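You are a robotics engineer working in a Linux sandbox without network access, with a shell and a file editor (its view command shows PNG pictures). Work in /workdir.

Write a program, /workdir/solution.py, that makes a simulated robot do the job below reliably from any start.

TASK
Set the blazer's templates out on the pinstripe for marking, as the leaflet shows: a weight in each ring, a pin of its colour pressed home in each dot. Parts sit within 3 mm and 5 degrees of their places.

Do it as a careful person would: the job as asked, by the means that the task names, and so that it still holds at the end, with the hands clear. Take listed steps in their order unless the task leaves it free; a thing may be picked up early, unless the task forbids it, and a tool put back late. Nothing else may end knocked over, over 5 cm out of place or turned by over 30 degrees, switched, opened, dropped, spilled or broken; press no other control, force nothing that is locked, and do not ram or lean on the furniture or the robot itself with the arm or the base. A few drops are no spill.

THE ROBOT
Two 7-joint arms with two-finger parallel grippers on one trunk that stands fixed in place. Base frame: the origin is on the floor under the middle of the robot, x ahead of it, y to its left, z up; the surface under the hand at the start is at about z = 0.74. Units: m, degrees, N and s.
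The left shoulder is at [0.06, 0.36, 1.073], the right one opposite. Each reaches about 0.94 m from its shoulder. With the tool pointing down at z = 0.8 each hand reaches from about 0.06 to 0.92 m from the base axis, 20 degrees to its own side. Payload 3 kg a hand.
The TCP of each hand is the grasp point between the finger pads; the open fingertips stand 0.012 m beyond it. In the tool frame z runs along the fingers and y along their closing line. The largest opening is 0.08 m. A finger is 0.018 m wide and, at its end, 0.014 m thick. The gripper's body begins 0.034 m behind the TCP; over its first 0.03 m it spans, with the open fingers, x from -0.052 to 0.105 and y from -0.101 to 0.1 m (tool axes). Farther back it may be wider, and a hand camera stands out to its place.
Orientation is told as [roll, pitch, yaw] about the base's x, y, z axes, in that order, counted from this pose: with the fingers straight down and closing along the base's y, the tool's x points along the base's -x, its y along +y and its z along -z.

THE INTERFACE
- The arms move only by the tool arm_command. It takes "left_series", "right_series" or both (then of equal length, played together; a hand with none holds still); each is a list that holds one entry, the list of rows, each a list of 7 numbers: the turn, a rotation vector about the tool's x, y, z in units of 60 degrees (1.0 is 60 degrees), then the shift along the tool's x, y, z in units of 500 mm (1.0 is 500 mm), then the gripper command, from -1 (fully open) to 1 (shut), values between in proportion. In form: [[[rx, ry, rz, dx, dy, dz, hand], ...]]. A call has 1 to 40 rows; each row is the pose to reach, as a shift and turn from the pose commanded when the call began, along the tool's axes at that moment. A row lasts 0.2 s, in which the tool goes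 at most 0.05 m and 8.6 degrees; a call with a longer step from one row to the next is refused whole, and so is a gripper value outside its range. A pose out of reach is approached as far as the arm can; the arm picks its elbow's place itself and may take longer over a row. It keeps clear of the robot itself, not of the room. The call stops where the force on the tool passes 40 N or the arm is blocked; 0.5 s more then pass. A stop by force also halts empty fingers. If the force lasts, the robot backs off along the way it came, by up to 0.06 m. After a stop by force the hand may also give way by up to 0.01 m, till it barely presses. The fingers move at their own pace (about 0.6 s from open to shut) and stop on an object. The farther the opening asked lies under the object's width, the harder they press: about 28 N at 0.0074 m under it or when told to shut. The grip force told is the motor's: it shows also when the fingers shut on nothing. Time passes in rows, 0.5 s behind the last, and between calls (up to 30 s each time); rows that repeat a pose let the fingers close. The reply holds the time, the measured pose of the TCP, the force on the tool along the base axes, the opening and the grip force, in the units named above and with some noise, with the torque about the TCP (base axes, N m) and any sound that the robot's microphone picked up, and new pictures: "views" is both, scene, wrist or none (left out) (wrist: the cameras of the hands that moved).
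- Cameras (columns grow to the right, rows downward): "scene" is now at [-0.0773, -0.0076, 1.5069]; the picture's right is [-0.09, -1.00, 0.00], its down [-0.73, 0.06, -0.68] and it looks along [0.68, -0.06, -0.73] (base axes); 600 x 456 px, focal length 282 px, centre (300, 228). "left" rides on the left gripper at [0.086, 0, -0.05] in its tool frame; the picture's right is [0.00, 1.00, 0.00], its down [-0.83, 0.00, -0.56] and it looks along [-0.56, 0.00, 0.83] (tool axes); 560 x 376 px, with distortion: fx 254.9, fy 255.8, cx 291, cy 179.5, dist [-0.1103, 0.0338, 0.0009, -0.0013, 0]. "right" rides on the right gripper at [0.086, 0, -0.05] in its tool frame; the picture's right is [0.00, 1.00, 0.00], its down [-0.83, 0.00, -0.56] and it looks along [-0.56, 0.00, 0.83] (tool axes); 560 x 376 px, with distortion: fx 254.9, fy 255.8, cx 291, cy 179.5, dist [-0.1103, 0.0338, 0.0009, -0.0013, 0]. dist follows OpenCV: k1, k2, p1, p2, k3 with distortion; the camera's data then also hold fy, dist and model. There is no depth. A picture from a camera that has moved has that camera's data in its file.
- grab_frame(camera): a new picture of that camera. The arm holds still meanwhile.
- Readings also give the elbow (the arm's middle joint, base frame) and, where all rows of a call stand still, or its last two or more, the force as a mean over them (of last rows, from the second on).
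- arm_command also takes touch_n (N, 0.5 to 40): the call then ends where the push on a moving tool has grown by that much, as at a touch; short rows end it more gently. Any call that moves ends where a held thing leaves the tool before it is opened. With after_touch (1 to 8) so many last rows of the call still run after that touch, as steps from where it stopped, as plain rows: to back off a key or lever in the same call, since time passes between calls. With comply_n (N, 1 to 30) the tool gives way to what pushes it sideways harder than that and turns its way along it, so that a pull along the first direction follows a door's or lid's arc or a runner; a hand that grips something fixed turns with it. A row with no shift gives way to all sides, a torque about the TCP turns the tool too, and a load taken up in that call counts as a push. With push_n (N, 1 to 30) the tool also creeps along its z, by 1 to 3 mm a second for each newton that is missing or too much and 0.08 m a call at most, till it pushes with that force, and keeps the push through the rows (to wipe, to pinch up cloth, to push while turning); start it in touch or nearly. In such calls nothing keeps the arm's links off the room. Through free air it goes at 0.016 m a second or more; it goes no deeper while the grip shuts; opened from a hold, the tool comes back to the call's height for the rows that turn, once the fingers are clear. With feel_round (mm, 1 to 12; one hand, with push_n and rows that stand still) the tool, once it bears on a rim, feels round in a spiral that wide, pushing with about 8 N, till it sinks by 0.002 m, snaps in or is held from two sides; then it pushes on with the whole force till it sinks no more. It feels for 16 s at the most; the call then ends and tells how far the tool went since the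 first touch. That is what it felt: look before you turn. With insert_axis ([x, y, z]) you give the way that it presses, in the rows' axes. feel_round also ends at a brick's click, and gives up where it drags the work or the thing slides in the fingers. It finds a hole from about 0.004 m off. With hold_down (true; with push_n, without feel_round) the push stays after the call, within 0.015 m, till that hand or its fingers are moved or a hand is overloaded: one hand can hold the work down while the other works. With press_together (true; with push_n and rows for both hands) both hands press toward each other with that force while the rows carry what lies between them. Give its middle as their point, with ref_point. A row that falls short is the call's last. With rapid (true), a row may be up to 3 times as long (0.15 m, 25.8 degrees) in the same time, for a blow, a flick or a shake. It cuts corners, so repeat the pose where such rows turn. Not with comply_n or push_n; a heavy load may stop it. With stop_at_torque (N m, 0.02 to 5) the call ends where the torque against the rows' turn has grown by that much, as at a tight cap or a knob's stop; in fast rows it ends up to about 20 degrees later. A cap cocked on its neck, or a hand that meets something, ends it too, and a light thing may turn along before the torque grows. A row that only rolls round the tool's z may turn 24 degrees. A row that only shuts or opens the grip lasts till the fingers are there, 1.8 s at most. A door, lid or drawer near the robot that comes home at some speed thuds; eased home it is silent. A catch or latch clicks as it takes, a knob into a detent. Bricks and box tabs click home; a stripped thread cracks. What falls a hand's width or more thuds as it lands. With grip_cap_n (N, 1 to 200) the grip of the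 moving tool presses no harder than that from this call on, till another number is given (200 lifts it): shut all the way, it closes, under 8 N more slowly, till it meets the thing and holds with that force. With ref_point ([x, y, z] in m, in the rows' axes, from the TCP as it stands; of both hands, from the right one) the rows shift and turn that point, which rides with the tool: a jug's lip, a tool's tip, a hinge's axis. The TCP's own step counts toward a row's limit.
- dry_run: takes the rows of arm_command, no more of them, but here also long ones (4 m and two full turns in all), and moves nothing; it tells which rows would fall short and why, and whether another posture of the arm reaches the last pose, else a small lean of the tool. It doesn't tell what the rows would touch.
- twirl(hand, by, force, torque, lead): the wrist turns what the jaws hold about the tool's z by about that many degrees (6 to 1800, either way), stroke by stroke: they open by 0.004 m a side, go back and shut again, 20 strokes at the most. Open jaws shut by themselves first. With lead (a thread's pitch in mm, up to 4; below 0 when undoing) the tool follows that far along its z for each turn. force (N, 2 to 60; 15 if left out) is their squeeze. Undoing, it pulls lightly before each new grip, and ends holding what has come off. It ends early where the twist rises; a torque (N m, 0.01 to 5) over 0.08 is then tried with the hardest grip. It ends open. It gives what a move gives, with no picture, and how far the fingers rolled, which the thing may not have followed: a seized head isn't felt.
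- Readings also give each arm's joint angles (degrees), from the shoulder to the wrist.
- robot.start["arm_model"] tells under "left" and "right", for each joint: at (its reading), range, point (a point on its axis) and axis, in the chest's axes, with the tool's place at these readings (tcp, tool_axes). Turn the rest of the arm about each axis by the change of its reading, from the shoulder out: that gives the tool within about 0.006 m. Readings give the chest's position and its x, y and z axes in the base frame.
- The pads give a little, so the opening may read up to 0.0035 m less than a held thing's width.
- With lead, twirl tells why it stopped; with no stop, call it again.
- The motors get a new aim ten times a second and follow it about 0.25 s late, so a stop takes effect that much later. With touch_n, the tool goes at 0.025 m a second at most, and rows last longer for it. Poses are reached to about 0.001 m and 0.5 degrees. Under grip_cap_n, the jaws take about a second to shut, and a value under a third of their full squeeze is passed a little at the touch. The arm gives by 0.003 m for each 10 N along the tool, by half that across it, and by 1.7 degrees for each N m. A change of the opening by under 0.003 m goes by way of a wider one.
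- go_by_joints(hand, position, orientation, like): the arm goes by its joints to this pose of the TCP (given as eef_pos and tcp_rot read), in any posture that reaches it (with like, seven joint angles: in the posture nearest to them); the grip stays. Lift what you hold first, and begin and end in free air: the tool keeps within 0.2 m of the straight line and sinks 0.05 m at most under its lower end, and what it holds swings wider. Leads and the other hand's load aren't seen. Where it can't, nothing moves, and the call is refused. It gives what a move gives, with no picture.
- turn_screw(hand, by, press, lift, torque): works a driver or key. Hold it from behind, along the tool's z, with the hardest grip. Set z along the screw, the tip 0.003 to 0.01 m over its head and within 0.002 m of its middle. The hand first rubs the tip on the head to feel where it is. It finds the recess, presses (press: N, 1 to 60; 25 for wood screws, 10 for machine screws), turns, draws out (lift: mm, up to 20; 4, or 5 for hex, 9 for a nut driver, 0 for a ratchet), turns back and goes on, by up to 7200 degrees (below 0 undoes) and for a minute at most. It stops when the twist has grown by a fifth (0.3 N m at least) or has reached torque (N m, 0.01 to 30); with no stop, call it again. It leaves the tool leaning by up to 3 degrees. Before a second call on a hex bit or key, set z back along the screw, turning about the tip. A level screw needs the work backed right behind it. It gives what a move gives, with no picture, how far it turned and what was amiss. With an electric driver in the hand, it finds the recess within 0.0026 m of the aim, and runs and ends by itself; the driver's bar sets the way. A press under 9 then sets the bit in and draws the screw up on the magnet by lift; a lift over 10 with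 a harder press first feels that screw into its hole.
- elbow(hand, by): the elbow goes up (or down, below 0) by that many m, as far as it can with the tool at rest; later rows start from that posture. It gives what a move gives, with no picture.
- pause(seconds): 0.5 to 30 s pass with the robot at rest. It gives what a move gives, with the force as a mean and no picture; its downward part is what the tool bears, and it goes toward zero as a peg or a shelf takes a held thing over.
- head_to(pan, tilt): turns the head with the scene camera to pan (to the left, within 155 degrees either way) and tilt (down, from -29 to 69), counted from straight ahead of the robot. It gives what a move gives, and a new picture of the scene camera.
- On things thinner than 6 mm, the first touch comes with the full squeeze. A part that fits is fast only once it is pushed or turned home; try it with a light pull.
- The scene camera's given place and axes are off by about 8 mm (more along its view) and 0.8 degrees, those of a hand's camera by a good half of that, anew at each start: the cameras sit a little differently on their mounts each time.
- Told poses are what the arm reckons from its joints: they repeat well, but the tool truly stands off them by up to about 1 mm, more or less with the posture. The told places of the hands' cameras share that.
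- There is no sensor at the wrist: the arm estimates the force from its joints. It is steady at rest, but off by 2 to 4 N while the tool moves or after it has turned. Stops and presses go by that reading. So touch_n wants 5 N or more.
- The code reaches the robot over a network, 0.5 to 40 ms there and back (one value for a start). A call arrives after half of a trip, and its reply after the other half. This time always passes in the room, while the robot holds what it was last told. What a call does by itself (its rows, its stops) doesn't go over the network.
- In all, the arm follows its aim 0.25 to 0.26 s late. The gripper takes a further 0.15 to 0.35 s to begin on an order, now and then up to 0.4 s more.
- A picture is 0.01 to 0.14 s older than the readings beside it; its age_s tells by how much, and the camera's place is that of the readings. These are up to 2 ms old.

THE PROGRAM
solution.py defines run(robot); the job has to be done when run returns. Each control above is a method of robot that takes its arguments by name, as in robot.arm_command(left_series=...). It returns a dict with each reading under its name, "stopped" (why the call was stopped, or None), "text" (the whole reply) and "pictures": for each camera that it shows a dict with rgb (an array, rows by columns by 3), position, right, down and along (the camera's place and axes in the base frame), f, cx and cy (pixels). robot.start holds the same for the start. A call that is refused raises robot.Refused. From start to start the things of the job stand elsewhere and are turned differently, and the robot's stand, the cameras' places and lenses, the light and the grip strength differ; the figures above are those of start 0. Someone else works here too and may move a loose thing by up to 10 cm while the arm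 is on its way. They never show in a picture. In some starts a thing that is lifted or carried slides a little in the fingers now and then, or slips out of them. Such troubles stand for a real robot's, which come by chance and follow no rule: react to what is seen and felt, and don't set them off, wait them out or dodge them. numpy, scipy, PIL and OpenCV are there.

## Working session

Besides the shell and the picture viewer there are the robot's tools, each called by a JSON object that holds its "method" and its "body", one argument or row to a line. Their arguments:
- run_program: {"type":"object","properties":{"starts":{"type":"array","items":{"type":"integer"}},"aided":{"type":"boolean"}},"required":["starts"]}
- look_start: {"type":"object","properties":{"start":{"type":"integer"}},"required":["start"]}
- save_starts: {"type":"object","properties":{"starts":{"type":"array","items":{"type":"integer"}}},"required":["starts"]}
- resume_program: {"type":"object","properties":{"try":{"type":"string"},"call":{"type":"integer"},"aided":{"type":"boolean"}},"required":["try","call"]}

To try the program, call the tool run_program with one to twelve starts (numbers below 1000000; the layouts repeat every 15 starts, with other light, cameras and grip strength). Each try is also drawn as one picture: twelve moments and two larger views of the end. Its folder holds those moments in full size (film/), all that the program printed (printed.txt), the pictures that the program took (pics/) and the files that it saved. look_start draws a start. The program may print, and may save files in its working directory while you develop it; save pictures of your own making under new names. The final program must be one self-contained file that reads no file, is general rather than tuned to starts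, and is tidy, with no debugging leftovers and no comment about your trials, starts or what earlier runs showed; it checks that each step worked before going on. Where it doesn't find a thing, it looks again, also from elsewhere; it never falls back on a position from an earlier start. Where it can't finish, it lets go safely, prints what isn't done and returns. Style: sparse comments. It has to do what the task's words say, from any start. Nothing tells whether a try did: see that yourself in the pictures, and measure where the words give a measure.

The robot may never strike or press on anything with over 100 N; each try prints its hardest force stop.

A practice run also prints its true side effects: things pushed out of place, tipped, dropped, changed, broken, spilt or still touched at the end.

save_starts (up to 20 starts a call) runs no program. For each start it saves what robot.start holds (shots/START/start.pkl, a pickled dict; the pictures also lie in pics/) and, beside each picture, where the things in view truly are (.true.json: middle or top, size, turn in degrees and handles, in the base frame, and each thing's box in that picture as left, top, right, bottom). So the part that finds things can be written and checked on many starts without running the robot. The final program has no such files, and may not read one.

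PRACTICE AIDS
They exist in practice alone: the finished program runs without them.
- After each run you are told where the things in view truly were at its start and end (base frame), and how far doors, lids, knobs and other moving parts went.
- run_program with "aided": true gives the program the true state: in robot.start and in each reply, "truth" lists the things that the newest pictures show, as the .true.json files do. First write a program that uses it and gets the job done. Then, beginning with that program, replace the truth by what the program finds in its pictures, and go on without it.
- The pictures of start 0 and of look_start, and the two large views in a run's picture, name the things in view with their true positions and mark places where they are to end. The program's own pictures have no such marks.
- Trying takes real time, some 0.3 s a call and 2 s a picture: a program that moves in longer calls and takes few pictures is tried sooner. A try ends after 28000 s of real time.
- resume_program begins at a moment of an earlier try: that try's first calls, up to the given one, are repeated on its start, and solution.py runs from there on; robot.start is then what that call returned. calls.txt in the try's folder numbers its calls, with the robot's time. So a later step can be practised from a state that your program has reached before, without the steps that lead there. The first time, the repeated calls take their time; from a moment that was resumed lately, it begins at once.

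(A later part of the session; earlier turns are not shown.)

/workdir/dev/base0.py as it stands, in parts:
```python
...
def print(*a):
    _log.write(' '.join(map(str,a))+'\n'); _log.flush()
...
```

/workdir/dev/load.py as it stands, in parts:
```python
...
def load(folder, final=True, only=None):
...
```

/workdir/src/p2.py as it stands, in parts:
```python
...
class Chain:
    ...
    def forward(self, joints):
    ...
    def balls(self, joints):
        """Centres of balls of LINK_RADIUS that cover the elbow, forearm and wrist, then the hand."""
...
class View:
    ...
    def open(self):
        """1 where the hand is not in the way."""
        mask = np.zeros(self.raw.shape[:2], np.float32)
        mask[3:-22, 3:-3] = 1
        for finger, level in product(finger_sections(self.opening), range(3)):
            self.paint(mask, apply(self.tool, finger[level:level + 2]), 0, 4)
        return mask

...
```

{"method": "run_program", "body": {
  "starts": [15,16,17,18,19,21,22,24,25,26,27,29],
  "aided": true
}}

```text
start 15: the program ran to its end; ended at 1407 s after 600 calls; force stops 0; side effects: none; picture: runs/012_start15/film.png
truly, at the start (base frame, m): collar template middle [0.545, 0.252, 0.75], turned 12.0 degrees; cloth weight middle [0.762, 0.212, 0.755], turned -3.0 degrees; flap template middle [0.55, 0.377, 0.75], turned 178.0 degrees; cloth weight middle [0.872, 0.273, 0.755], turned -30.0 degrees; cuff template middle [0.453, -0.472, 0.75], turned 177.0 degrees; cloth weight middle [0.769, 0.101, 0.755], turned 5.0 degrees; lapel template middle [0.555, -0.359, 0.75], turned 175.0 degrees; cloth weight middle [0.78, 0.01, 0.755], turned 90.0 degrees; red marking pin middle [0.731, -0.231, 0.746], turned -170.0 degrees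; blue marking pin middle [0.727, -0.434, 0.746], turned 178.0 degrees; blue marking pin middle [0.748, -0.157, 0.746], turned -148.0 degrees; red marking pin middle [0.8, -0.073, 0.746], turned 11.0 degrees; red marking pin middle [0.81, -0.377, 0.746], turned 112.0 degrees; small button back middle [0.55, 0.49, 0.747], turned 164.0 degrees; large button back middle [0.625, 0.485, 0.747], turned 90.0 degrees
truly, at the end (base frame, m): collar template middle [0.662, 0.048, 0.768], turned -90.0 degrees; cloth weight middle [0.762, 0.212, 0.755], turned -3.0 degrees; flap template middle [0.663, -0.152, 0.768], turned -90.0 degrees; cloth weight middle [0.872, 0.273, 0.755], turned -30.0 degrees; cuff template middle [0.558, 0.075, 0.768], turned -90.0 degrees; cloth weight middle [0.769, 0.101, 0.755], turned 5.0 degrees; lapel template middle [0.56, -0.125, 0.768], turned -90.0 degrees; cloth weight middle [0.78, 0.01, 0.755], turned 90.0 degrees; red marking pin middle [0.544, -0.098, 0.765], turned 15.0 degrees; blue marking pin middle [0.562, 0.029, 0.765], turned -121.0 degrees; blue marking pin middle [0.652, -0.106, 0.765], turned 0.0 degrees; red marking pin middle [0.81, -0.377, 0.746], turned 112.0 degrees; small button back middle [0.55, 0.49, 0.747], turned 164.0 degrees; large button back middle [0.625, 0.485, 0.747], turned 90.0 degrees; large satin button shell middle [0.53, 0.575, 0.745], turned 90.0 degrees; small button back middle [0.525, 0.645, 0.747], turned -159.0 degrees
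Not done: red pin in the collar, red pin in the lapel, weight on the flap, weight on the collar, weight on the lapel, weight on the cuff.

start 16: the program ran to its end; ended at 1690 s after 740 calls; force stops 0; side effects: none; picture: runs/012_start16/film.png
truly, at the start (base frame, m): collar template middle [0.615, 0.301, 0.75], turned 0.0 degrees; cloth weight middle [0.759, 0.285, 0.755], turned 94.0 degrees; flap template middle [0.551, 0.439, 0.75], turned -161.0 degrees; cloth weight middle [0.787, 0.214, 0.755], turned 111.0 degrees; cuff template middle [0.504, -0.446, 0.75], turned 176.0 degrees; cloth weight middle [0.849, 0.326, 0.755], turned -84.0 degrees; lapel template middle [0.508, -0.278, 0.75], turned 154.0 degrees; cloth weight middle [0.771, 0.023, 0.755], turned -150.0 degrees; red marking pin middle [0.656, -0.253, 0.746], turned 46.0 degrees; blue marking pin middle [0.75, 0.139, 0.746], turned -20.0 degrees; blue marking pin middle [0.805, -0.125, 0.746], turned 29.0 degrees; red marking pin middle [0.794, 0.112, 0.746], turned -18.0 degrees; red marking pin middle [0.772, -0.305, 0.746], turned -179.0 degrees; small button back middle [0.55, 0.54, 0.747], turned 164.0 degrees; leaflet middle [0.929, -0.004, 0.873], turned -90.0 degrees
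truly, at the end (base frame, m): collar template middle [0.662, 0.098, 0.768], turned -90.0 degrees; cloth weight middle [0.759, 0.285, 0.755], turned 94.0 degrees; flap template middle [0.663, -0.101, 0.768], turned -90.0 degrees; cloth weight middle [0.787, 0.214, 0.755], turned 111.0 degrees; cuff template middle [0.559, 0.125, 0.768], turned -90.0 degrees; cloth weight middle [0.849, 0.326, 0.755], turned -84.0 degrees; lapel template middle [0.56, -0.074, 0.768], turned -90.0 degrees; cloth weight middle [0.771, 0.023, 0.755], turned -150.0 degrees; red marking pin middle [0.666, 0.15, 0.765], turned 167.0 degrees; blue marking pin middle [0.562, 0.079, 0.765], turned -134.0 degrees; red marking pin middle [0.54, -0.009, 0.765], turned -30.0 degrees; red marking pin middle [0.544, -0.048, 0.765], turned -122.0 degrees; small button back middle [0.55, 0.54, 0.747], turned 164.0 degrees; large button back middle [0.625, 0.535, 0.747], turned 90.0 degrees; large satin button shell middle [0.53, 0.625, 0.745], turned 90.0 degrees; small button back middle [0.525, 0.695, 0.747], turned -159.0 degrees
Not done: blue pin in the flap, weight on the flap, weight on the collar, weight on the lapel, weight on the cuff.

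start 17: the program ran to its end; ended at 368 s after 152 calls; force stops 0; side effects: none; picture: runs/012_start17/film.png
truly, at the start (base frame, m): collar template middle [0.631, 0.144, 0.75], turned 9.0 degrees; cloth weight middle [0.893, 0.128, 0.755], turned -172.0 degrees; flap template middle [0.542, 0.281, 0.75], turned -150.0 degrees; cloth weight middle [0.849, 0.264, 0.755], turned -149.0 degrees; cuff template middle [0.751, -0.566, 0.75], turned 137.0 degrees; cloth weight middle [0.806, -0.07, 0.755], turned 91.0 degrees; lapel template middle [0.641, -0.42, 0.75], turned 177.0 degrees; cloth weight middle [0.825, -0.144, 0.755], turned -122.0 degrees; red marking pin middle [0.806, -0.343, 0.764], turned 95.0 degrees; blue marking pin middle [0.819, -0.453, 0.746], turned 89.0 degrees; blue marking pin middle [0.898, -0.426, 0.746], turned -153.0 degrees; red marking pin middle [0.792, -0.208, 0.746], turned -178.0 degrees; red marking pin middle [0.581, -0.348, 0.761], turned -103.0 degrees
truly, at the end (base frame, m): collar template middle [0.713, -0.052, 0.768], turned -90.0 degrees; cloth weight middle [0.893, 0.128, 0.755], turned -172.0 degrees; flap template middle [0.542, 0.281, 0.75], turned -150.0 degrees; cloth weight middle [0.849, 0.264, 0.755], turned -149.0 degrees; cuff template middle [0.751, -0.566, 0.75], turned 137.0 degrees; cloth weight middle [0.806, -0.07, 0.755], turned 91.0 degrees; lapel template middle [0.641, -0.42, 0.75], turned 177.0 degrees; cloth weight middle [0.825, -0.144, 0.755], turned -122.0 degrees; red marking pin middle [0.806, -0.343, 0.764], turned 95.0 degrees; blue marking pin middle [0.819, -0.453, 0.746], turned 89.0 degrees; blue marking pin middle [0.898, -0.426, 0.746], turned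 -153.0 degrees; red marking pin middle [0.792, -0.208, 0.746], turned -178.0 degrees; red marking pin middle [0.581, -0.348, 0.761], turned -103.0 degrees; small button back middle [0.6, 0.39, 0.747], turned 164.0 degrees; large satin button shell middle [0.58, 0.475, 0.745], turned 90.0 degrees; small button back middle [0.575, 0.545, 0.747], turned -159.0 degrees
Not done: flap template, lapel template, cuff template, blue pin in the flap, blue pin in the cuff, red pin in the collar, red pin in the lapel, red pin in the lapel, weight on the flap, weight on the collar, weight on the lapel, weight on the cuff.

start 18: the program ran to its end; ended at 1264 s after 559 calls; force stops 0; side effects: none; picture: runs/012_start18/film.png
truly, at the start (base frame, m): collar template middle [0.636, 0.254, 0.75], turned -2.0 degrees; cloth weight middle [0.793, 0.231, 0.755], turned 111.0 degrees; flap template middle [0.665, 0.369, 0.75], turned 169.0 degrees; cloth weight middle [0.784, 0.115, 0.755], turned 31.0 degrees; cuff template middle [0.546, -0.453, 0.75], turned -175.0 degrees; cloth weight middle [0.82, 0.321, 0.755], turned 129.0 degrees; lapel template middle [0.618, -0.323, 0.75], turned 179.0 degrees; cloth weight middle [0.777, 0.001, 0.755], turned 16.0 degrees; red marking pin middle [0.734, 0.143, 0.746], turned -9.0 degrees; blue marking pin middle [0.765, 0.057, 0.746], turned -62.0 degrees; blue marking pin middle [0.825, -0.368, 0.746], turned -60.0 degrees; red marking pin middle [0.545, -0.055, 0.764], turned 153.0 degrees; red marking pin middle [0.647, -0.106, 0.764], turned -108.0 degrees; small button back middle [0.55, 0.49, 0.747], turned 164.0 degrees; large button back middle [0.625, 0.485, 0.747], turned 90.0 degrees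; large satin button shell middle [0.53, 0.575, 0.745], turned 90.0 degrees
truly, at the end (base frame, m): collar template middle [0.662, 0.049, 0.768], turned -90.0 degrees; cloth weight middle [0.793, 0.231, 0.755], turned 111.0 degrees; flap template middle [0.662, -0.152, 0.768], turned -90.0 degrees; cloth weight middle [0.784, 0.115, 0.755], turned 31.0 degrees; cuff template middle [0.559, 0.075, 0.768], turned -90.0 degrees; cloth weight middle [0.82, 0.321, 0.755], turned 129.0 degrees; lapel template middle [0.558, -0.124, 0.768], turned -90.0 degrees; cloth weight middle [0.777, 0.001, 0.755], turned 16.0 degrees; red marking pin middle [0.441, 0.109, 0.746], turned 7.0 degrees; blue marking pin middle [0.652, -0.106, 0.765], turned -29.0 degrees; blue marking pin middle [0.562, 0.029, 0.765], turned 159.0 degrees; red marking pin middle [0.544, -0.098, 0.765], turned -43.0 degrees; red marking pin middle [0.666, 0.1, 0.765], turned -76.0 degrees; small button back middle [0.55, 0.49, 0.747], turned 164.0 degrees; large button back middle [0.625, 0.485, 0.747], turned 90.0 degrees; large satin button shell middle [0.53, 0.575, 0.745], turned 90.0 degrees
Not done: red pin in the lapel, weight on the flap, weight on the collar, weight on the lapel, weight on the cuff.

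start 19: the program ran to its end; ended at 1561 s after 662 calls; force stops 0; side effects: none; picture: runs/012_start19/film.png
truly, at the start (base frame, m): collar template middle [0.719, 0.177, 0.75], turned -5.0 degrees; cloth weight middle [0.878, 0.15, 0.755], turned 143.0 degrees; flap template middle [0.644, 0.305, 0.75], turned -172.0 degrees; cloth weight middle [0.825, 0.285, 0.755], turned 40.0 degrees; cuff template middle [0.56, -0.578, 0.75], turned -143.0 degrees; cloth weight middle [0.77, 0.032, 0.755], turned 78.0 degrees; lapel template middle [0.618, -0.423, 0.75], turned 179.0 degrees; cloth weight middle [0.758, -0.123, 0.755], turned 32.0 degrees; red marking pin middle [0.723, 0.022, 0.762], turned 56.0 degrees; blue marking pin middle [0.773, -0.047, 0.746], turned -5.0 degrees; blue marking pin middle [0.864, -0.448, 0.746], turned 176.0 degrees; red marking pin middle [0.728, -0.325, 0.746], turned 174.0 degrees; red marking pin middle [0.889, -0.395, 0.746], turned 78.0 degrees; large button back middle [0.625, 0.385, 0.747], turned 90.0 degrees; small button back middle [0.55, 0.39, 0.747], turned 164.0 degrees; leaflet middle [0.92, -0.124, 0.873], turned -89.0 degrees
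truly, at the end (base frame, m): collar template middle [0.663, -0.052, 0.768], turned -90.0 degrees; cloth weight middle [0.878, 0.15, 0.755], turned 143.0 degrees; flap template middle [0.662, -0.252, 0.768], turned -90.0 degrees; cloth weight middle [0.825, 0.285, 0.755], turned 40.0 degrees; cuff template middle [0.559, -0.024, 0.768], turned -90.0 degrees; cloth weight middle [0.77, 0.032, 0.755], turned 78.0 degrees; lapel template middle [0.558, -0.225, 0.768], turned -90.0 degrees; cloth weight middle [0.758, -0.123, 0.755], turned 32.0 degrees; red marking pin middle [0.666, 0.0, 0.765], turned 60.0 degrees; blue marking pin middle [0.652, -0.206, 0.765], turned -16.0 degrees; blue marking pin middle [0.562, -0.071, 0.765], turned -134.0 degrees; red marking pin middle [0.544, -0.198, 0.765], turned 166.0 degrees; red marking pin middle [0.889, -0.395, 0.746], turned 78.0 degrees; small button back middle [0.55, 0.39, 0.747], turned 164.0 degrees; large satin button shell middle [0.53, 0.475, 0.745], turned 90.0 degrees; large button back middle [0.625, 0.385, 0.747], turned 90.0 degrees
Not done: red pin in the lapel, weight on the flap, weight on the collar, weight on the lapel, weight on the cuff.

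start 21: the program ran to its end; ended at 1880 s after 835 calls; force stops 0; side effects: none; picture: runs/012_start21/film.png
truly, at the start (base frame, m): collar template middle [0.614, 0.25, 0.75], turned 2.0 degrees; cloth weight middle [0.769, 0.202, 0.755], turned -136.0 degrees; flap template middle [0.474, 0.381, 0.75], turned -168.0 degrees; cloth weight middle [0.732, 0.345, 0.755], turned -167.0 degrees; cuff template middle [0.577, -0.425, 0.75], turned -2.0 degrees; cloth weight middle [0.891, 0.248, 0.755], turned -35.0 degrees; lapel template middle [0.616, -0.313, 0.75], turned -176.0 degrees; cloth weight middle [0.78, -0.006, 0.755], turned -61.0 degrees; red marking pin middle [0.702, -0.063, 0.765], turned -117.0 degrees; blue marking pin middle [0.713, -0.435, 0.746], turned 58.0 degrees; blue marking pin middle [0.581, -0.537, 0.746], turned 44.0 degrees; red marking pin middle [0.747, 0.003, 0.746], turned 10.0 degrees; red marking pin middle [0.764, -0.396, 0.746], turned 10.0 degrees; small button back middle [0.55, 0.49, 0.747], turned 164.0 degrees
truly, at the end (base frame, m): collar template middle [0.663, 0.05, 0.768], turned -90.0 degrees; cloth weight middle [0.561, 0.113, 0.776], turned 179.0 degrees; flap template middle [0.662, -0.152, 0.768], turned -90.0 degrees; cloth weight middle [0.661, 0.002, 0.776], turned 148.0 degrees; cuff template middle [0.557, 0.076, 0.768], turned -90.0 degrees; cloth weight middle [0.559, -0.183, 0.776], turned -124.0 degrees; lapel template middle [0.559, -0.123, 0.768], turned -90.0 degrees; cloth weight middle [0.66, -0.187, 0.776], turned -106.0 degrees; red marking pin middle [0.666, 0.1, 0.765], turned -88.0 degrees; blue marking pin middle [0.652, -0.106, 0.765], turned 152.0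 degrees; blue marking pin middle [0.562, 0.029, 0.765], turned -16.0 degrees; red marking pin middle [0.54, -0.059, 0.765], turned 60.0 degrees; red marking pin middle [0.544, -0.098, 0.765], turned -147.0 degrees; small button back middle [0.55, 0.49, 0.747], turned 164.0 degrees; large button back middle [0.625, 0.485, 0.747], turned 90.0 degrees; large satin button shell middle [0.53, 0.575, 0.745], turned 90.0 degrees
Not done: weight on the lapel.

start 22: the program ran to its end; ended at 1158 s after 513 calls; force stops 0; side effects: none; picture: runs/012_start22/film.png
truly, at the start (base frame, m): collar template middle [0.611, 0.148, 0.75], turned 6.0 degrees; cloth weight middle [0.817, 0.133, 0.755], turned -150.0 degrees; flap template middle [0.71, 0.252, 0.75], turned -3.0 degrees; cloth weight middle [0.872, 0.224, 0.755], turned 49.0 degrees; cuff template middle [0.449, -0.542, 0.75], turned -84.0 degrees; cloth weight middle [0.772, 0.063, 0.755], turned 81.0 degrees; lapel template middle [0.623, -0.434, 0.75], turned -170.0 degrees; cloth weight middle [0.776, -0.131, 0.755], turned -108.0 degrees; red marking pin middle [0.722, -0.169, 0.762], turned 133.0 degrees; blue marking pin middle [0.497, -0.265, 0.761], turned 102.0 degrees; blue marking pin middle [0.591, -0.535, 0.746], turned 103.0 degrees; red marking pin middle [0.781, -0.448, 0.746], turned -63.0 degrees; red marking pin middle [0.826, -0.462, 0.746], turned 167.0 degrees; small button back middle [0.55, 0.39, 0.747], turned 164.0 degrees; large button back middle [0.625, 0.385, 0.747], turned 90.0 degrees
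truly, at the end (base frame, m): collar template middle [0.662, -0.052, 0.768], turned -90.0 degrees; cloth weight middle [0.817, 0.133, 0.755], turned -150.0 degrees; flap template middle [0.662, -0.252, 0.768], turned -90.0 degrees; cloth weight middle [0.872, 0.224, 0.755], turned 49.0 degrees; cuff template middle [0.558, -0.025, 0.768], turned -90.0 degrees; cloth weight middle [0.772, 0.063, 0.755], turned 81.0 degrees; lapel template middle [0.558, -0.224, 0.768], turned -90.0 degrees; cloth weight middle [0.776, -0.131, 0.755], turned -108.0 degrees; red marking pin middle [0.666, 0.0, 0.765], turned 136.0 degrees; blue marking pin middle [0.652, -0.206, 0.765], turned 73.0 degrees; blue marking pin middle [0.562, -0.071, 0.765], turned 166.0 degrees; red marking pin middle [0.544, -0.198, 0.765], turned -105.0 degrees; red marking pin middle [0.441, 0.103, 0.746], turned 179.0 degrees; small button back middle [0.55, 0.39, 0.747], turned 164.0 degrees; large satin button shell middle [0.53, 0.475, 0.745], turned 90.0 degrees; large button back middle [0.625, 0.385, 0.747], turned 90.0 degrees
Not done: red pin in the lapel, weight on the flap, weight on the collar, weight on the lapel, weight on the cuff.

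start 24: the program ran to its end; ended at 1819 s after 815 calls; force stops 0; side effects: none; picture: runs/012_start24/film.png
truly, at the start (base frame, m): collar template middle [0.609, 0.249, 0.75], turned -2.0 degrees; cloth weight middle [0.782, 0.358, 0.755], turned -114.0 degrees; flap template middle [0.5, 0.387, 0.75], turned -169.0 degrees; cloth weight middle [0.776, 0.176, 0.755], turned 158.0 degrees; cuff template middle [0.488, -0.487, 0.75], turned -109.0 degrees; cloth weight middle [0.781, 0.096, 0.755], turned -162.0 degrees; lapel template middle [0.621, -0.336, 0.75], turned 177.0 degrees; cloth weight middle [0.902, -0.246, 0.755], turned -162.0 degrees; red marking pin middle [0.807, -0.328, 0.746], turned 98.0 degrees; blue marking pin middle [0.727, -0.463, 0.746], turned 14.0 degrees; blue marking pin middle [0.738, -0.231, 0.746], turned -145.0 degrees; red marking pin middle [0.78, 0.026, 0.746], turned -176.0 degrees; red marking pin middle [0.598, -0.409, 0.746], turned -102.0 degrees
truly, at the end (base frame, m): collar template middle [0.661, 0.048, 0.768], turned -90.0 degrees; cloth weight middle [0.561, 0.113, 0.776], turned -84.0 degrees; flap template middle [0.662, -0.151, 0.768], turned -90.0 degrees; cloth weight middle [0.661, 0.001, 0.776], turned -180.0 degrees; cuff template middle [0.558, 0.074, 0.768], turned -90.0 degrees; cloth weight middle [0.658, -0.187, 0.776], turned 169.0 degrees; lapel template middle [0.559, -0.125, 0.768], turned -90.0 degrees; cloth weight middle [0.558, -0.183, 0.776], turned -160.0 degrees; red marking pin middle [0.54, -0.059, 0.765], turned 171.0 degrees; blue marking pin middle [0.562, 0.029, 0.765], turned 62.0 degrees; blue marking pin middle [0.652, -0.106, 0.765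], turned 41.0 degrees; red marking pin middle [0.666, 0.1, 0.765], turned 132.0 degrees; red marking pin middle [0.544, -0.098, 0.765], turned -161.0 degrees; small button back middle [0.55, 0.49, 0.747], turned 164.0 degrees; large button back middle [0.625, 0.485, 0.747], turned 90.0 degrees; large satin button shell middle [0.53, 0.575, 0.745], turned 90.0 degrees
All templates, pins and weights are in place.

start 25: the program ran to its end; ended at 1647 s after 734 calls; force stops 0; side effects: none; picture: runs/012_start25/film.png
truly, at the start (base frame, m): collar template middle [0.548, 0.3, 0.75], turned -176.0 degrees; cloth weight middle [0.851, 0.294, 0.755], turned -155.0 degrees; flap template middle [0.584, 0.422, 0.75], turned 176.0 degrees; cloth weight middle [0.748, 0.349, 0.755], turned 99.0 degrees; cuff template middle [0.526, -0.423, 0.75], turned 114.0 degrees; cloth weight middle [0.765, 0.122, 0.755], turned 82.0 degrees; lapel template middle [0.606, -0.272, 0.75], turned 178.0 degrees; cloth weight middle [0.77, 0.003, 0.755], turned -54.0 degrees; red marking pin middle [0.742, -0.055, 0.746], turned 149.0 degrees; blue marking pin middle [0.504, -0.213, 0.747], turned -168.0 degrees; blue marking pin middle [0.644, -0.347, 0.746], turned -64.0 degrees; red marking pin middle [0.77, 0.187, 0.746], turned -34.0 degrees; red marking pin middle [0.744, 0.062, 0.746], turned -19.0 degrees; small button back middle [0.55, 0.54, 0.747], turned 164.0 degrees; large button back middle [0.625, 0.535, 0.747], turned 90.0 degrees; large satin button shell middle [0.53, 0.625, 0.745], turned 90.0 degrees
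truly, at the end (base frame, m): collar template middle [0.663, 0.1, 0.768], turned -90.0 degrees; cloth weight middle [0.562, 0.165, 0.776], turned -169.0 degrees; flap template middle [0.663, -0.102, 0.768], turned -90.0 degrees; cloth weight middle [0.559, -0.132, 0.776], turned 70.0 degrees; cuff template middle [0.557, 0.125, 0.768], turned -90.0 degrees; cloth weight middle [0.661, 0.051, 0.776], turned 128.0 degrees; lapel template middle [0.559, -0.074, 0.768], turned -90.0 degrees; cloth weight middle [0.66, -0.137, 0.776], turned -69.0 degrees; red marking pin middle [0.54, -0.009, 0.765], turned -16.0 degrees; blue marking pin middle [0.562, 0.079, 0.765], turned -58.0 degrees; blue marking pin middle [0.652, -0.056, 0.765], turned -121.0 degrees; red marking pin middle [0.666, 0.15, 0.765], turned 165.0 degrees; red marking pin middle [0.544, -0.048, 0.765], turned -165.0 degrees; small button back middle [0.55, 0.54, 0.747], turned 164.0 degrees; large button back middle [0.625, 0.535, 0.747], turned 90.0 degrees; large satin button shell middle [0.53, 0.625, 0.745], turned 90.0 degrees
All templates, pins and weights are in place.

start 26: the program ran to its end; ended at 1420 s after 643 calls; force stops 0; side effects: none; picture: runs/012_start26/film.png
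truly, at the start (base frame, m): collar template middle [0.615, 0.294, 0.75], turned 1.0 degrees; cloth weight middle [0.878, 0.313, 0.755], turned -15.0 degrees; flap template middle [0.576, 0.395, 0.75], turned -180.0 degrees; cloth weight middle [0.78, 0.303, 0.755], turned -171.0 degrees; cuff template middle [0.573, -0.423, 0.75], turned 36.0 degrees; cloth weight middle [0.788, 0.195, 0.755], turned 91.0 degrees; lapel template middle [0.561, -0.277, 0.75], turned 176.0 degrees; cloth weight middle [0.77, 0.052, 0.755], turned 82.0 degrees; red marking pin middle [0.73, -0.117, 0.746], turned 27.0 degrees; blue marking pin middle [0.706, -0.25, 0.746], turned -144.0 degrees; blue marking pin middle [0.671, -0.06, 0.765], turned -117.0 degrees; red marking pin middle [0.708, -0.316, 0.746], turned -158.0 degrees; red marking pin middle [0.516, -0.227, 0.746], turned -96.0 degrees; large button back middle [0.625, 0.535, 0.747], turned 90.0 degrees; small button back middle [0.55, 0.54, 0.747], turned 164.0 degrees; leaflet middle [0.924, 0.015, 0.873], turned -90.0 degrees
truly, at the end (base frame, m): collar template middle [0.663, 0.099, 0.768], turned -90.0 degrees; cloth weight middle [0.558, -0.132, 0.776], turned -45.0 degrees; flap template middle [0.661, -0.102, 0.768], turned -90.0 degrees; cloth weight middle [0.562, 0.164, 0.776], turned -171.0 degrees; cuff template middle [0.557, 0.124, 0.768], turned -90.0 degrees; cloth weight middle [0.662, 0.054, 0.776], turned 47.0 degrees; lapel template middle [0.559, -0.074, 0.768], turned -90.0 degrees; cloth weight middle [0.66, -0.136, 0.776], turned 37.0 degrees; red marking pin middle [0.54, -0.009, 0.765], turned -14.0 degrees; blue marking pin middle [0.562, 0.079, 0.765], turned 167.0 degrees; blue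 marking pin middle [0.652, -0.056, 0.765], turned 180.0 degrees; red marking pin middle [0.544, -0.048, 0.765], turned 150.0 degrees; red marking pin middle [0.666, 0.15, 0.765], turned 46.0 degrees; large button back middle [0.625, 0.535, 0.747], turned 90.0 degrees; large satin button shell middle [0.53, 0.625, 0.745], turned 90.0 degrees; small button back middle [0.525, 0.695, 0.747], turned -159.0 degrees
All templates, pins and weights are in place.

start 27: the program ran to its end; ended at 1464 s after 637 calls; force stops 0; side effects: none; picture: runs/012_start27/film.png
truly, at the start (base frame, m): collar template middle [0.501, 0.321, 0.75], turned -14.0 degrees; cloth weight middle [0.811, 0.362, 0.755], turned 167.0 degrees; flap template middle [0.674, 0.449, 0.75], turned 170.0 degrees; cloth weight middle [0.767, 0.059, 0.755], turned -62.0 degrees; cuff template middle [0.49, -0.428, 0.75], turned -78.0 degrees; cloth weight middle [0.753, 0.166, 0.755], turned -7.0 degrees; lapel template middle [0.618, -0.273, 0.75], turned 179.0 degrees; cloth weight middle [0.855, 0.292, 0.755], turned -52.0 degrees; red marking pin middle [0.773, 0.259, 0.746], turned -34.0 degrees; blue marking pin middle [0.587, -0.371, 0.746], turned -35.0 degrees; blue marking pin middle [0.777, -0.349, 0.746], turned 37.0 degrees; red marking pin middle [0.827, -0.248, 0.746], turned -120.0 degrees; red marking pin middle [0.799, -0.018, 0.746], turned 6.0 degrees; small button back middle [0.55, 0.54, 0.747], turned 164.0 degrees; large button back middle [0.625, 0.535, 0.747], turned 90.0 degrees; leaflet middle [0.924, 0.015, 0.873], turned -90.0 degrees
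truly, at the end (base frame, m): collar template middle [0.661, 0.098, 0.768], turned -90.0 degrees; cloth weight middle [0.811, 0.362, 0.755], turned 167.0 degrees; flap template middle [0.663, -0.101, 0.768], turned -90.0 degrees; cloth weight middle [0.767, 0.059, 0.755], turned -62.0 degrees; cuff template middle [0.557, 0.125, 0.768], turned -90.0 degrees; cloth weight middle [0.753, 0.166, 0.755], turned -7.0 degrees; lapel template middle [0.559, -0.074, 0.768], turned -90.0 degrees; cloth weight middle [0.855, 0.292, 0.755], turned -52.0 degrees; red marking pin middle [0.666, 0.15, 0.765], turned -104.0 degrees; blue marking pin middle [0.587, -0.371, 0.746], turned -35.0 degrees; blue marking pin middle [0.562, 0.079, 0.765], turned 152.0 degrees; red marking pin middle [0.439, 0.104, 0.746], turned 2.0 degrees; red marking pin middle [0.54, -0.009, 0.765], turned -14.0 degrees; small button back middle [0.55, 0.54, 0.747], turned 164.0 degrees; large button back middle [0.625, 0.535, 0.747], turned 90.0 degrees; large satin button shell middle [0.53, 0.625, 0.745], turned 90.0 degrees
Not done: blue pin in the flap, red pin in the lapel, weight on the flap, weight on the collar, weight on the lapel, weight on the cuff.

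start 29: the program ran to its end; ended at 458 s after 194 calls; force stops 0; side effects: none; picture: runs/012_start29/film.png
truly, at the start (base frame, m): collar template middle [0.615, 0.3, 0.75], turned 2.0 degrees; cloth weight middle [0.414, 0.388, 0.755], turned -88.0 degrees; flap template middle [0.705, 0.445, 0.75], turned -163.0 degrees; cloth weight middle [0.765, 0.222, 0.755], turned 93.0 degrees; cuff template middle [0.613, -0.429, 0.75], turned 178.0 degrees; cloth weight middle [0.847, 0.34, 0.755], turned -101.0 degrees; lapel template middle [0.44, -0.231, 0.75], turned -20.0 degrees; cloth weight middle [0.776, 0.076, 0.755], turned 102.0 degrees; red marking pin middle [0.739, -0.119, 0.746], turned -86.0 degrees; blue marking pin middle [0.775, -0.269, 0.746], turned -127.0 degrees; blue marking pin middle [0.472, -0.382, 0.746], turned -59.0 degrees; red marking pin middle [0.729, 0.038, 0.746], turned 160.0 degrees; red marking pin middle [0.744, -0.419, 0.746], turned 156.0 degrees
truly, at the end (base frame, m): collar template middle [0.663, 0.1, 0.768], turned -90.0 degrees; cloth weight middle [0.414, 0.388, 0.755], turned -88.0 degrees; flap template middle [0.662, -0.101, 0.768], turned -90.0 degrees; cloth weight middle [0.765, 0.222, 0.755], turned 93.0 degrees; cuff template middle [0.559, 0.125, 0.768], turned -90.0 degrees; cloth weight middle [0.847, 0.34, 0.755], turned -101.0 degrees; lapel template middle [0.44, -0.231, 0.75], turned -20.0 degrees; cloth weight middle [0.776, 0.076, 0.755], turned 102.0 degrees; blue marking pin middle [0.775, -0.269, 0.746], turned -127.0 degrees; blue marking pin middle [0.472, -0.382, 0.746], turned -59.0 degrees; red marking pin middle [0.729, 0.038, 0.746], turned 160.0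 degrees; red marking pin middle [0.744, -0.419, 0.746], turned 156.0 degrees; small button back middle [0.55, 0.54, 0.747], turned 164.0 degrees; large button back middle [0.625, 0.535, 0.747], turned 90.0 degrees; large satin button shell middle [0.53, 0.625, 0.745], turned 90.0 degrees; small button back middle [0.525, 0.695, 0.747], turned -159.0 degrees
Not done: lapel template, blue pin in the flap, blue pin in the cuff, red pin in the collar, red pin in the lapel, red pin in the lapel, weight on the flap, weight on the collar, weight on the lapel, weight on the cuff.
```

```bash
cd /workdir; cat > dev/sb.py <<'E'
import sys,glob,re
for d in sorted(glob.glob('/workdir/runs/%s_start*'%sys.argv[1]),key=lambda d:int(d.split('start')[1])):
    L=open(d+'/log.txt').read().split('\n'); n=int(d.split('start')[1])
    print('##',n,'L%d'%(n%15),' '.join(L[-2].split()))
    for i,l in enumerate(L):
        if 'SETBACK' in l or 'CRASH' in l: print('  ',i+1,l.split()[2],l.split('SETBACK')[-1].replace('Setback: ','')[:110])
E
python dev/sb.py 012; cat runs/012_*/log.txt | grep '>>' | sed 's/.*>> //; s/[0-9.]\+/N/g' | cut -c1-150 | sort | uniq -c | sort -rn | head -20
```

```text
## 15 L0 1407 c600 v175 cpu 91
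   20 v24  the right arm finds no clear way.
   78 v72  the right arm was stopped: stopped in row 19 (right hand): the arm was blocked; the commanded pose is now the
   83 v72  While clearing up: the right arm was stopped: stopped in row 4 (right hand): the arm was blocked (forearm on 
   130 v85  no hand can get at the red.
   168 v97  no hand can get at the red.
   344 v129  no hand can get at the red.
   382 v141  no hand can get at the red.
   420 v153  no hand can get at the red.
   458 v165  no hand can get at the red.
## 16 L1 1690 c740 v207 cpu 92
   19 v25  the collar is no longer where it was.
   54 v62  no hand can get at the blue.
   77 v84  the right arm finds no clear way.
   80 v89  While clearing up: the right arm finds no clear way.
   83 v94  While clearing up: the right arm finds no clear way.
   93 v107  the elbows have no room for passing the pin.
   94 v107  While clearing up: the red cannot be brought there.
   95 v107  While clearing up: the red cannot be brought there.
   108 v120  the elbows have no room for passing the pin.
   109 v120  While clearing up: the red cannot be brought there.
   110 v120  While clearing up: the red cannot be brought there.
   117 v132  no hand can get at the blue.
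   154 v162  the right arm finds no clear way.
   157 v167  While clearing up: the right arm finds no clear way.
   160 v172  While clearing up: the right arm finds no clear way.
   176 v189  the elbows have no room for passing the pin.
   177 v189  While clearing up: the blue cannot be brought there.
   178 v189  While clearing up: the blue cannot be brought there.
## 17 L2 368 c152 v55 cpu 43
   13 v20  the right arm finds no clear way.
   29 v35  the right arm finds no clear way.
   35 v45  the right arm finds no clear way.
## 18 L3 1264 c559 v138 cpu 68
   108 v86  the right arm was stopped: stopped in row 18 (right hand): the arm was blocked (forearm on something outside)
   113 v86  While clearing up: the right arm was stopped: stopped in row 3 (right hand): the arm was blocked; the command
   118 v86  While clearing up: the right arm was stopped: stopped in row 4 (right hand): the arm was blocked (forearm on 
   261 v113  the left arm finds no clear way.
   267 v113  While clearing up: the left arm finds no clear way.
   273 v113  While clearing up: the left arm finds no clear way.
   292 v118  While clearing up: the right arm finds no clear way.
   296 v118  the right arm finds no clear way.
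   313 v123  While clearing up: the right arm finds no clear way.
   330 v128  While clearing up: the right arm finds no clear way.
## 19 L4 1561 c662 v171 cpu 93
   27 v28  the collar slipped out.
   74 v68  the left arm finds no clear way.
   77 v68  While clearing up: the left arm finds no clear way.
   80 v68  While clearing up: the left arm finds no clear way.
   93 v83  the left arm finds no clear way.
   96 v83  While clearing up: the left arm finds no clear way.
   99 v83  While clearing up: the left arm finds no clear way.
   128 v108  the left arm finds no clear way.
   175 v149  no hand can get at the red.
   180 v161  no hand can get at the red.
## 21 L6 1880 c835 v225 cpu 103
   95 v74  the left arm finds no clear way.
   98 v74  While clearing up: the left arm finds no clear way.
   101 v74  While clearing up: the left arm finds no clear way.
   116 v89  the left arm finds no clear way.
   119 v89  While clearing up: the left arm finds no clear way.
   122 v89  While clearing up: the left arm finds no clear way.
   130 v102  the red is no longer where it was.
   191 v152  the weight on the collar does not sit right.
   201 v170  the weight on the lapel does not sit right.
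   223 v189  the left arm finds no clear way.
## 22 L7 1158 c513 v132 cpu 72
   40 v37  the cuff is no longer where it was.
   96 v82  the left arm finds no clear way.
   120 v106  the left arm finds no clear way.
   132 v122  the left arm finds no clear way.
   135 v122  While clearing up: the left arm finds no clear way.
   138 v122  While clearing up: the left arm finds no clear way.
## 24 L9 1819 c815 v213 cpu 127
   72 v62  the right arm was stopped: stopped in row 19 (right hand): the arm was blocked (forearm on something outside)
   74 v62  While clearing up: the right arm was stopped: stopped in row 4 (right hand): the arm was blocked (forearm on 
   84 v62  While clearing up: the right arm was stopped: stopped in row 4 (right hand): the arm was blocked (forearm on 
   169 v81  the left arm finds no clear way.
   175 v81  While clearing up: the left arm finds no clear way.
   181 v81  While clearing up: the left arm finds no clear way.
   200 v86  While clearing up: the right arm finds no clear way.
   204 v86  the right arm finds no clear way.
   221 v91  While clearing up: the right arm finds no clear way.
   238 v96  While clearing up: the right arm finds no clear way.
   297 v111  the left arm finds no clear way.
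   303 v111  While clearing up: the left arm finds no clear way.
   309 v111  While clearing up: the left arm finds no clear way.
   454 v137  the right arm finds no clear way.
   644 v174  the weight is no longer where it was.
   698 v187  the right arm finds no clear way.
## 25 L10 1647 c734 v179 cpu 89
   13 v21  the flap cannot be brought there.
   67 v63  the elbows have no room for passing the pin.
   68 v63  While clearing up: the blue cannot be brought there.
   69 v63  While clearing up: the blue cannot be brought there.
   82 v76  the elbows have no room for passing the pin.
   83 v76  While clearing up: the blue cannot be brought there.
   84 v76  While clearing up: the blue cannot be brought there.
   155 v125  the elbows have no room for passing the pin.
   156 v125  While clearing up: the blue cannot be brought there.
   157 v125  While clearing up: the blue cannot be brought there.
## 26 L11 1420 c643 v173 cpu 71
   25 v29  the collar is no longer where it was.
   115 v93  the right arm finds no clear way.
   118 v98  While clearing up: the right arm finds no clear way.
   121 v103  While clearing up: the right arm finds no clear way.
   165 v143  the weight on the lapel does not sit right.
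## 27 L12 1464 c637 v177 cpu 78
   53 v51  the elbows have no room for passing the pin.
   54 v51  While clearing up: the blue cannot be brought there.
   55 v51  While clearing up: the blue cannot be brought there.
   112 v93  the right arm finds no clear way.
   115 v98  While clearing up: the right arm finds no clear way.
   118 v103  While clearing up: the right arm finds no clear way.
   133 v108  While clearing up: the right arm finds no clear way.
   137 v108  the right arm finds no clear way.
   154 v113  While clearing up: the right arm finds no clear way.
   171 v118  While clearing up: the right arm finds no clear way.
   255 v137  the left arm finds no clear way.
   261 v137  While clearing up: the left arm finds no clear way.
   267 v137  While clearing up: the left arm finds no clear way.
   286 v142  While clearing up: the right arm finds no clear way.
   290 v142  the right arm finds no clear way.
   307 v147  While clearing up: the right arm finds no clear way.
   324 v152  While clearing up: the right arm finds no clear way.
   340 v157  While clearing up: the right arm finds no clear way.
   344 v157  the right arm finds no clear way.
   361 v162  While clearing up: the right arm finds no clear way.
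   378 v167  While clearing up: the right arm finds no clear way.
## 29 L14 458 c194 v65 cpu 32
   30 v31  the left arm finds no clear way.
   43 v45  the left arm finds no clear way.
   49 v55  the left arm finds no clear way.
   1514 hardest press of base, trunk or arm so far: N N
     36 right hand out of reach, approached as far as the arm can: row N
     33 heard: snap
     29 right hand out of reach, approached as far as the arm can: row N | hardest press of base, trunk or arm so far: N N
     22 left hand out of reach, approached as far as the arm can: row N
     12 stopped in row N (right hand): the force on the tool changed by as much as was asked; the commanded pose now lies on the row's line, as far along as t
     12 left hand out of reach, approached as far as the arm can: row N | hardest press of base, trunk or arm so far: N N
      9 heard: snap | hardest press of base, trunk or arm so far: N N
      8 the right forearm leant on something, up to N N | stopped in row N (right hand): the arm was blocked (forearm on something outside); the commanded pos
      7 the right forearm leant on something, up to N N | hardest press of base, trunk or arm so far: N N | stopped in row N (right hand): the arm was blocked
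      7 the right forearm leant on something, up to N N | hardest press of base, trunk or arm so far: N N
      6 the right forearm leant on something, up to N N
      4 hardest press of base, trunk or arm so far: N N | stopped in row N (right hand): the force on the tool changed by as much as was asked; the commanded 
      2 the right forearm leant on something, up to N N | hardest press of base, trunk or arm so far: N N | stopped (right hand): the arm was blocked (forearm
      2 stopped in row N (left hand): the force on the tool changed by as much as was asked; the commanded pose now lies on the row's line, as far along as th
      1 the right forearm leant on something, up to N N | hardest press of base, trunk or arm so far: N N | stopped (right hand): the arm was blocked; the com
      1 hardest press of base, trunk or arm so far: N N | stopped in row N (left hand): the force on the tool changed by as much as was asked; the commanded p
```

```bash
cd /workdir && cat > dev/lg.py <<'E'
import sys,re
L=open('/workdir/runs/%s_start%s/log.txt'%(sys.argv[1],sys.argv[2])).read().split('\n')
for r in sys.argv[3:]:
    a,b=map(int,r.split('-'))
    for l in L[a-1:b]:
        l=re.sub(r'(\| )?hardest press of base, trunk or arm so far: \d+ N','',l); l=' '.join(l.split()[1:]).replace('np.float64','').replace('[ ','[')
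        if not l.endswith('>>') and 'out of reach, appr' not in l: print(l[:170])
    print()
E
grep -h "leant" runs/012_*/log.txt | sed 's/.*up to \([0-9]*\) N.*/\1/' | tr '\n' ' '; grep -c leant runs/012_*/log.txt | tr '\n' ' '; echo; python dev/lg.py 012 15 9-20 66-78; python dev/lg.py 012 18 100-108;  python dev/lg.py 012 17 9-13; python dev/lg.py 012 29 26-30; python dev/lg.py 012 27 48-53 106-112; python dev/lg.py 012 19 68-74
```

```text
45 70 20 8 17 16 15 13 7 7 45 62 21 66 17 11 12 11 11 44 16 9 13 10 56 12 35 42 21 31 17 runs/012_start15/log.txt:2 runs/012_start16/log.txt:4 runs/012_start17/log.txt:0 runs/012_start18/log.txt:6 runs/012_start19/log.txt:0 runs/012_start21/log.txt:0 runs/012_start22/log.txt:0 runs/012_start24/log.txt:8 runs/012_start25/log.txt:5 runs/012_start26/log.txt:0 runs/012_start27/log.txt:6 runs/012_start29/log.txt:0 
c45 v20 ===== flap template
c46 v20 grasp flap left cost 0.1 room 26.0 w 40 yaw 20 lean 0 True
c48 v21 hover share 1.00 [-0.18 -0.11 0. ] @[550 377 750] t0 ERR [0.3 -0.2 0.4] y0 t0
c51 v21 gripped 0.0145 [1.1 -1.5 -0.2] [-0.2 -0.39 0.04]
c55 v22 in hand flap share 0.99 [-0.29 0. 17.95] [-0.33 0.2 18.41] turn [-0.01 -0.16 -0.03] @[663 -152 788] t0 ERR [-0.1 -0.4 -0.1] y0 t0
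c57 v22 laid 0.0 [0.2 -0.2 2.7] [0.24 -0.58 0.13]
c64 v24 sits flap template 2 share 1.00 [0.62 0.15 -0.25] tilt 0.4 yaw -0.2 @[663 -153 768] t0 ERR [-0. -0.7 -0.1] y-0 t0
c64 v24 ===== collar template
c66 v24 grasp collar right cost 0.0 room 18.5 w 40 yaw -0 lean 0 True
c67 v24 elbow [-6. -26. 7. 156. 4. 50. -3.] [-0.28 -0.1 -0. ]
c67 v24 SETBACK Setback: the right arm finds no clear way.

c220 v65 >> heard: snap
c223 v65 push 12:2 9:4 8:4 6:6 5:9 2:6 0:8 0:15 0:18 [-0.06 0.21] [-6.2 -0.1 17.4]
c230 v67 sits blue pin in the flap 2 share 1.00 [0.41 0.01 -1.15] tilt 0.0 yaw -0.0 @[653 -107 765] t0 ERR [0.9 -0.5 -0.5] t0
c230 v67 ===== blue pin in the cuff
c236 v69 study 1.0 @[727 -434 746] t91 ERR [0.1 -0. 0.4] y0 t90
c236 v69 needle ((1.5750189005158368), (0.023280053579540876)) @[727 -434 746] t91 ERR [0.1 -0. 0.4] y0 t90
c237 v69 grasp blue right cost 0.2 room 26.0 w 24 yaw 88 lean 0 True
c239 v70 hover share 0.88 [-0. 0.26 0. ] @[727 -434 746] t91 ERR [0.1 0.3 0.4] y0 t90
c242 v70 gripped 0.0116 [0.5 -0.6 0.6] [0.4 -0.56 -0.04]
c249 v72 offer share 0.87 [-0.58 0. 7.01] [-1.6 0.38 7.67] [-0. -0.87 -0.31] @[441 109 818] t44 ERR [0.6 1.2 -0. ] t45
c251 v72 taken 0.0116 [0.1 -0.5 1.4]
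c254 v72 >> the right forearm leant on something, up to 45 N | stopped in row 19 (right hand): the arm was blocked; the commanded pose is now the measured one
c254 v72 SETBACK Setback: the right arm was stopped: stopped in row 19 (right hand): the arm was blocked; the commanded pose is now the measured one.

c337 v83 study 1.0 @[432 60 746] t91 ERR [0.1 -0.2 0.2] y180 t90
c337 v83 needle ((1.230040729127139), (0.013812013198910424)) @[432 60 746] t91 ERR [0.1 -0.2 0.2] y180 t90
c338 v83 grasp red right cost 1.0 room 7.7 w 24 yaw -179 lean 0 True
c340 v84 hover share 0.93 [-1. -0.52 0. ] @[431 59 746] t91 ERR [-0.9 -0.5 0.2] y178 t90
c343 v84 gripped 0.0117 [0.8 1.2 2. ] [-0.65 -0.9 -0.89]
c350 v86 offer share 0.86 [0.64 0. 6.11] [-1.38 -0.1 7.72] [0. -3.76 -0.48] @[438 109 818] t41 ERR [0.3 1.5 0.6] t46
c352 v86 taken 0.0113 [-5.6 -2.2 -1.3]
c355 v86 >> the right forearm leant on something, up to 15 N | stopped in row 18 (right hand): the arm was blocked (forearm on something outside); the commanded pose is n
c355 v86 SETBACK Setback: the right arm was stopped: stopped in row 18 (right hand): the arm was blocked (forearm on something outside); the commanded pose is now the mea

c47 v20 ===== flap template
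c48 v20 grasp flap right cost 1.7 room 26.0 w 40 yaw -0 lean 10 True
c49 v20 elbow [-9. -26. 9. 156. 5. 50. -4.] [-0.32 0.09 -0.2 ]
c49 v20 SETBACK Setback: the right arm finds no clear way.

c92 v31 ===== lapel template
c94 v31 grasp lapel left cost 0.0 room 26.0 w 40 yaw -0 lean 0 True
c95 v31 elbow [-0. -26. 0. 156. 0. 50. 0.] [-0.2 0.1 0.2]
c95 v31 SETBACK Setback: the left arm finds no clear way.

c156 v50 grasp blue right cost 0.1 room 26.0 w 24 yaw -53 lean 0 True
c158 v51 hover share 0.90 [-0.58 0.84 0. ] @[777 -348 747] t88 ERR [-0.1 1.3 0.8] y-0 t90
c161 v51 gripped 0.0116 [1.4 -0.5 0.4] [-0.28 -0.5 -0.96]
c166 v51 elbow [-10. 54. 52. 133. -12. -11. -58.] [-0.39 -0.46 -1.02]
c166 v51 SETBACK Setback: the elbows have no room for passing the pin.

c357 v91 >> heard: snap
c360 v91 push 11:-0 9:1 6:1 5:4 4:8 1:7 -0:11 -0:15 -1:19 [0.98 0.95] [-8.4 -4.4 19.5]
c367 v93 sits red pin in the lapel 2 share 1.00 [0.41 0.3 -0.9 ] tilt 0.0 yaw 0.0 @[540 -9 765] t0 ERR [-0.3 0.2 0. ] t0
c367 v93 ===== red pin in the lapel
c368 v93 elbow [56. 27. -21. 116. 21. 42. -128.] [1.58 0.8 -0.02]
c368 v93 SETBACK Setback: the right arm finds no clear way.

c223 v66 hover share 0.85 [0.4 -0.72 0. ] @[386 2 747] t89 ERR [-0.1 0.2 0.9] y-1 t90
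c226 v66 gripped 0.0117 [-0.3 -1. -0.2] [-0.14 0.65 -1.33]
c233 v68 offer share 0.73 [0.19 0. 5.93] [-0.42 0.49 6.33] [0. -1.47 1.01] @[440 93 819] t44 ERR [-0.5 -1.2 0.5] t47
c235 v68 taken 0.0112 [0.2 0. 1.2]
c238 v68 elbow [-103. 9. 115. 154. 65. 40. -134.] [-0.06 0.06 -0.85]
c238 v68 SETBACK Setback: the left arm finds no clear way.
```

```bash
cd /workdir && grep -B1 go_by_joints runs/012_start26/calls.txt | head -12 | tr '\n' ';'; echo; cd dev; python - <<'E'
from load import *
r,arms,V,T=load('/workdir/runs/012_start27')
for n,a in arms.items():
    print(n,np.degrees(a.chain.low).round(),np.degrees(a.chain.high).round())
    t,p,d=a.chain.forward(np.radians([0,0,0,90,0,90,0.])); print(t[:3].round(3).tolist()); print(np.c_[p,d].round(3).tolist())
a=arms['right']
print(a.chain.balls(np.radians([-10,54,52,133,-12,-11,-58.]))[:8].round(3).tolist())
E
python lg.py 012 27 1-400 | grep -B1 leant | cut -c1-150 | head
```

```text
28 62.8 s arm_command;29 64.1 s go_by_joints;--;83 203.7 s arm_command;84 205.2 s go_by_joints;--;131 306.9 s arm_command;132 308.1 s go_by_joints;--;157 358.4 s arm_command;158 359.9 s go_by_joints;--;
left [-164.  -99. -164.    6. -164.  -33. -209.] [164.  99. 164. 174. 164. 179. 119.]
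[[-1.0, -0.0, 0.0, 0.615], [-0.0, 1.0, 0.0, 0.36], [-0.0, 0.0, -1.0, 1.264]]
[[0.06, 0.36, 1.073, 0.0, 0.0, -1.0], [0.06, 0.36, 1.073, -0.0, 1.0, 0.0], [0.06, 0.36, 1.389, 0.0, -0.0, -1.0], [0.143, 0.36, 1.389, -0.0, 1.0, 0.0], [0.527, 0.36, 1.471, -1.0, -0.0, -0.0], [0.527, 0.36, 1.471, -0.0, 1.0, 0.0], [0.615, 0.36, 1.364, -0.0, -0.0, 1.0]]
right [-164.  -99. -164.    6. -164.  -33. -209.] [164.  99. 164. 174. 164. 179. 119.]
[[-1.0, -0.0, 0.0, 0.615], [-0.0, 1.0, 0.0, -0.36], [-0.0, 0.0, -1.0, 1.264]]
[[0.06, -0.36, 1.073, 0.0, 0.0, 1.0], [0.06, -0.36, 1.073, -0.0, 1.0, 0.0], [0.06, -0.36, 1.389, 0.0, -0.0, 1.0], [0.143, -0.36, 1.389, -0.0, 1.0, 0.0], [0.527, -0.36, 1.471, 1.0, 0.0, 0.0], [0.527, -0.36, 1.471, -0.0, 1.0, 0.0], [0.615, -0.36, 1.364, 0.0, 0.0, -1.0]]
[[0.33, -0.301, 1.259], [0.375, -0.39, 1.176], [0.424, -0.299, 1.207], [0.402, -0.225, 1.115], [0.352, -0.12, 1.055], [0.318, -0.032, 0.977], [0.358, -0.077, 0.931], [0.433, -0.066, 0.987]]
c173 v51 >> stopped in row 12 (right hand): the force on the tool changed by as much as was asked; the commanded pose now lies on the row's line, as f
c177 v51 >> the right forearm leant on something, up to 12 N | stopped in row 4 (right hand): the arm was blocked (forearm on something outside); the 
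--
c398 v103 SETBACK While clearing up: the right arm finds no clear way.
c400 v103 >> the right forearm leant on something, up to 35 N
c401 v103 >> the right forearm leant on something, up to 42 N | stopped (right hand): the arm was blocked (forearm on something outside); the commande
--
c566 v152 SETBACK While clearing up: the right arm finds no clear way.
c568 v152 >> the right forearm leant on something, up to 21 N
c569 v152 >> the right forearm leant on something, up to 31 N | stopped (right hand): the arm was blocked (forearm on something outside); the commande
```

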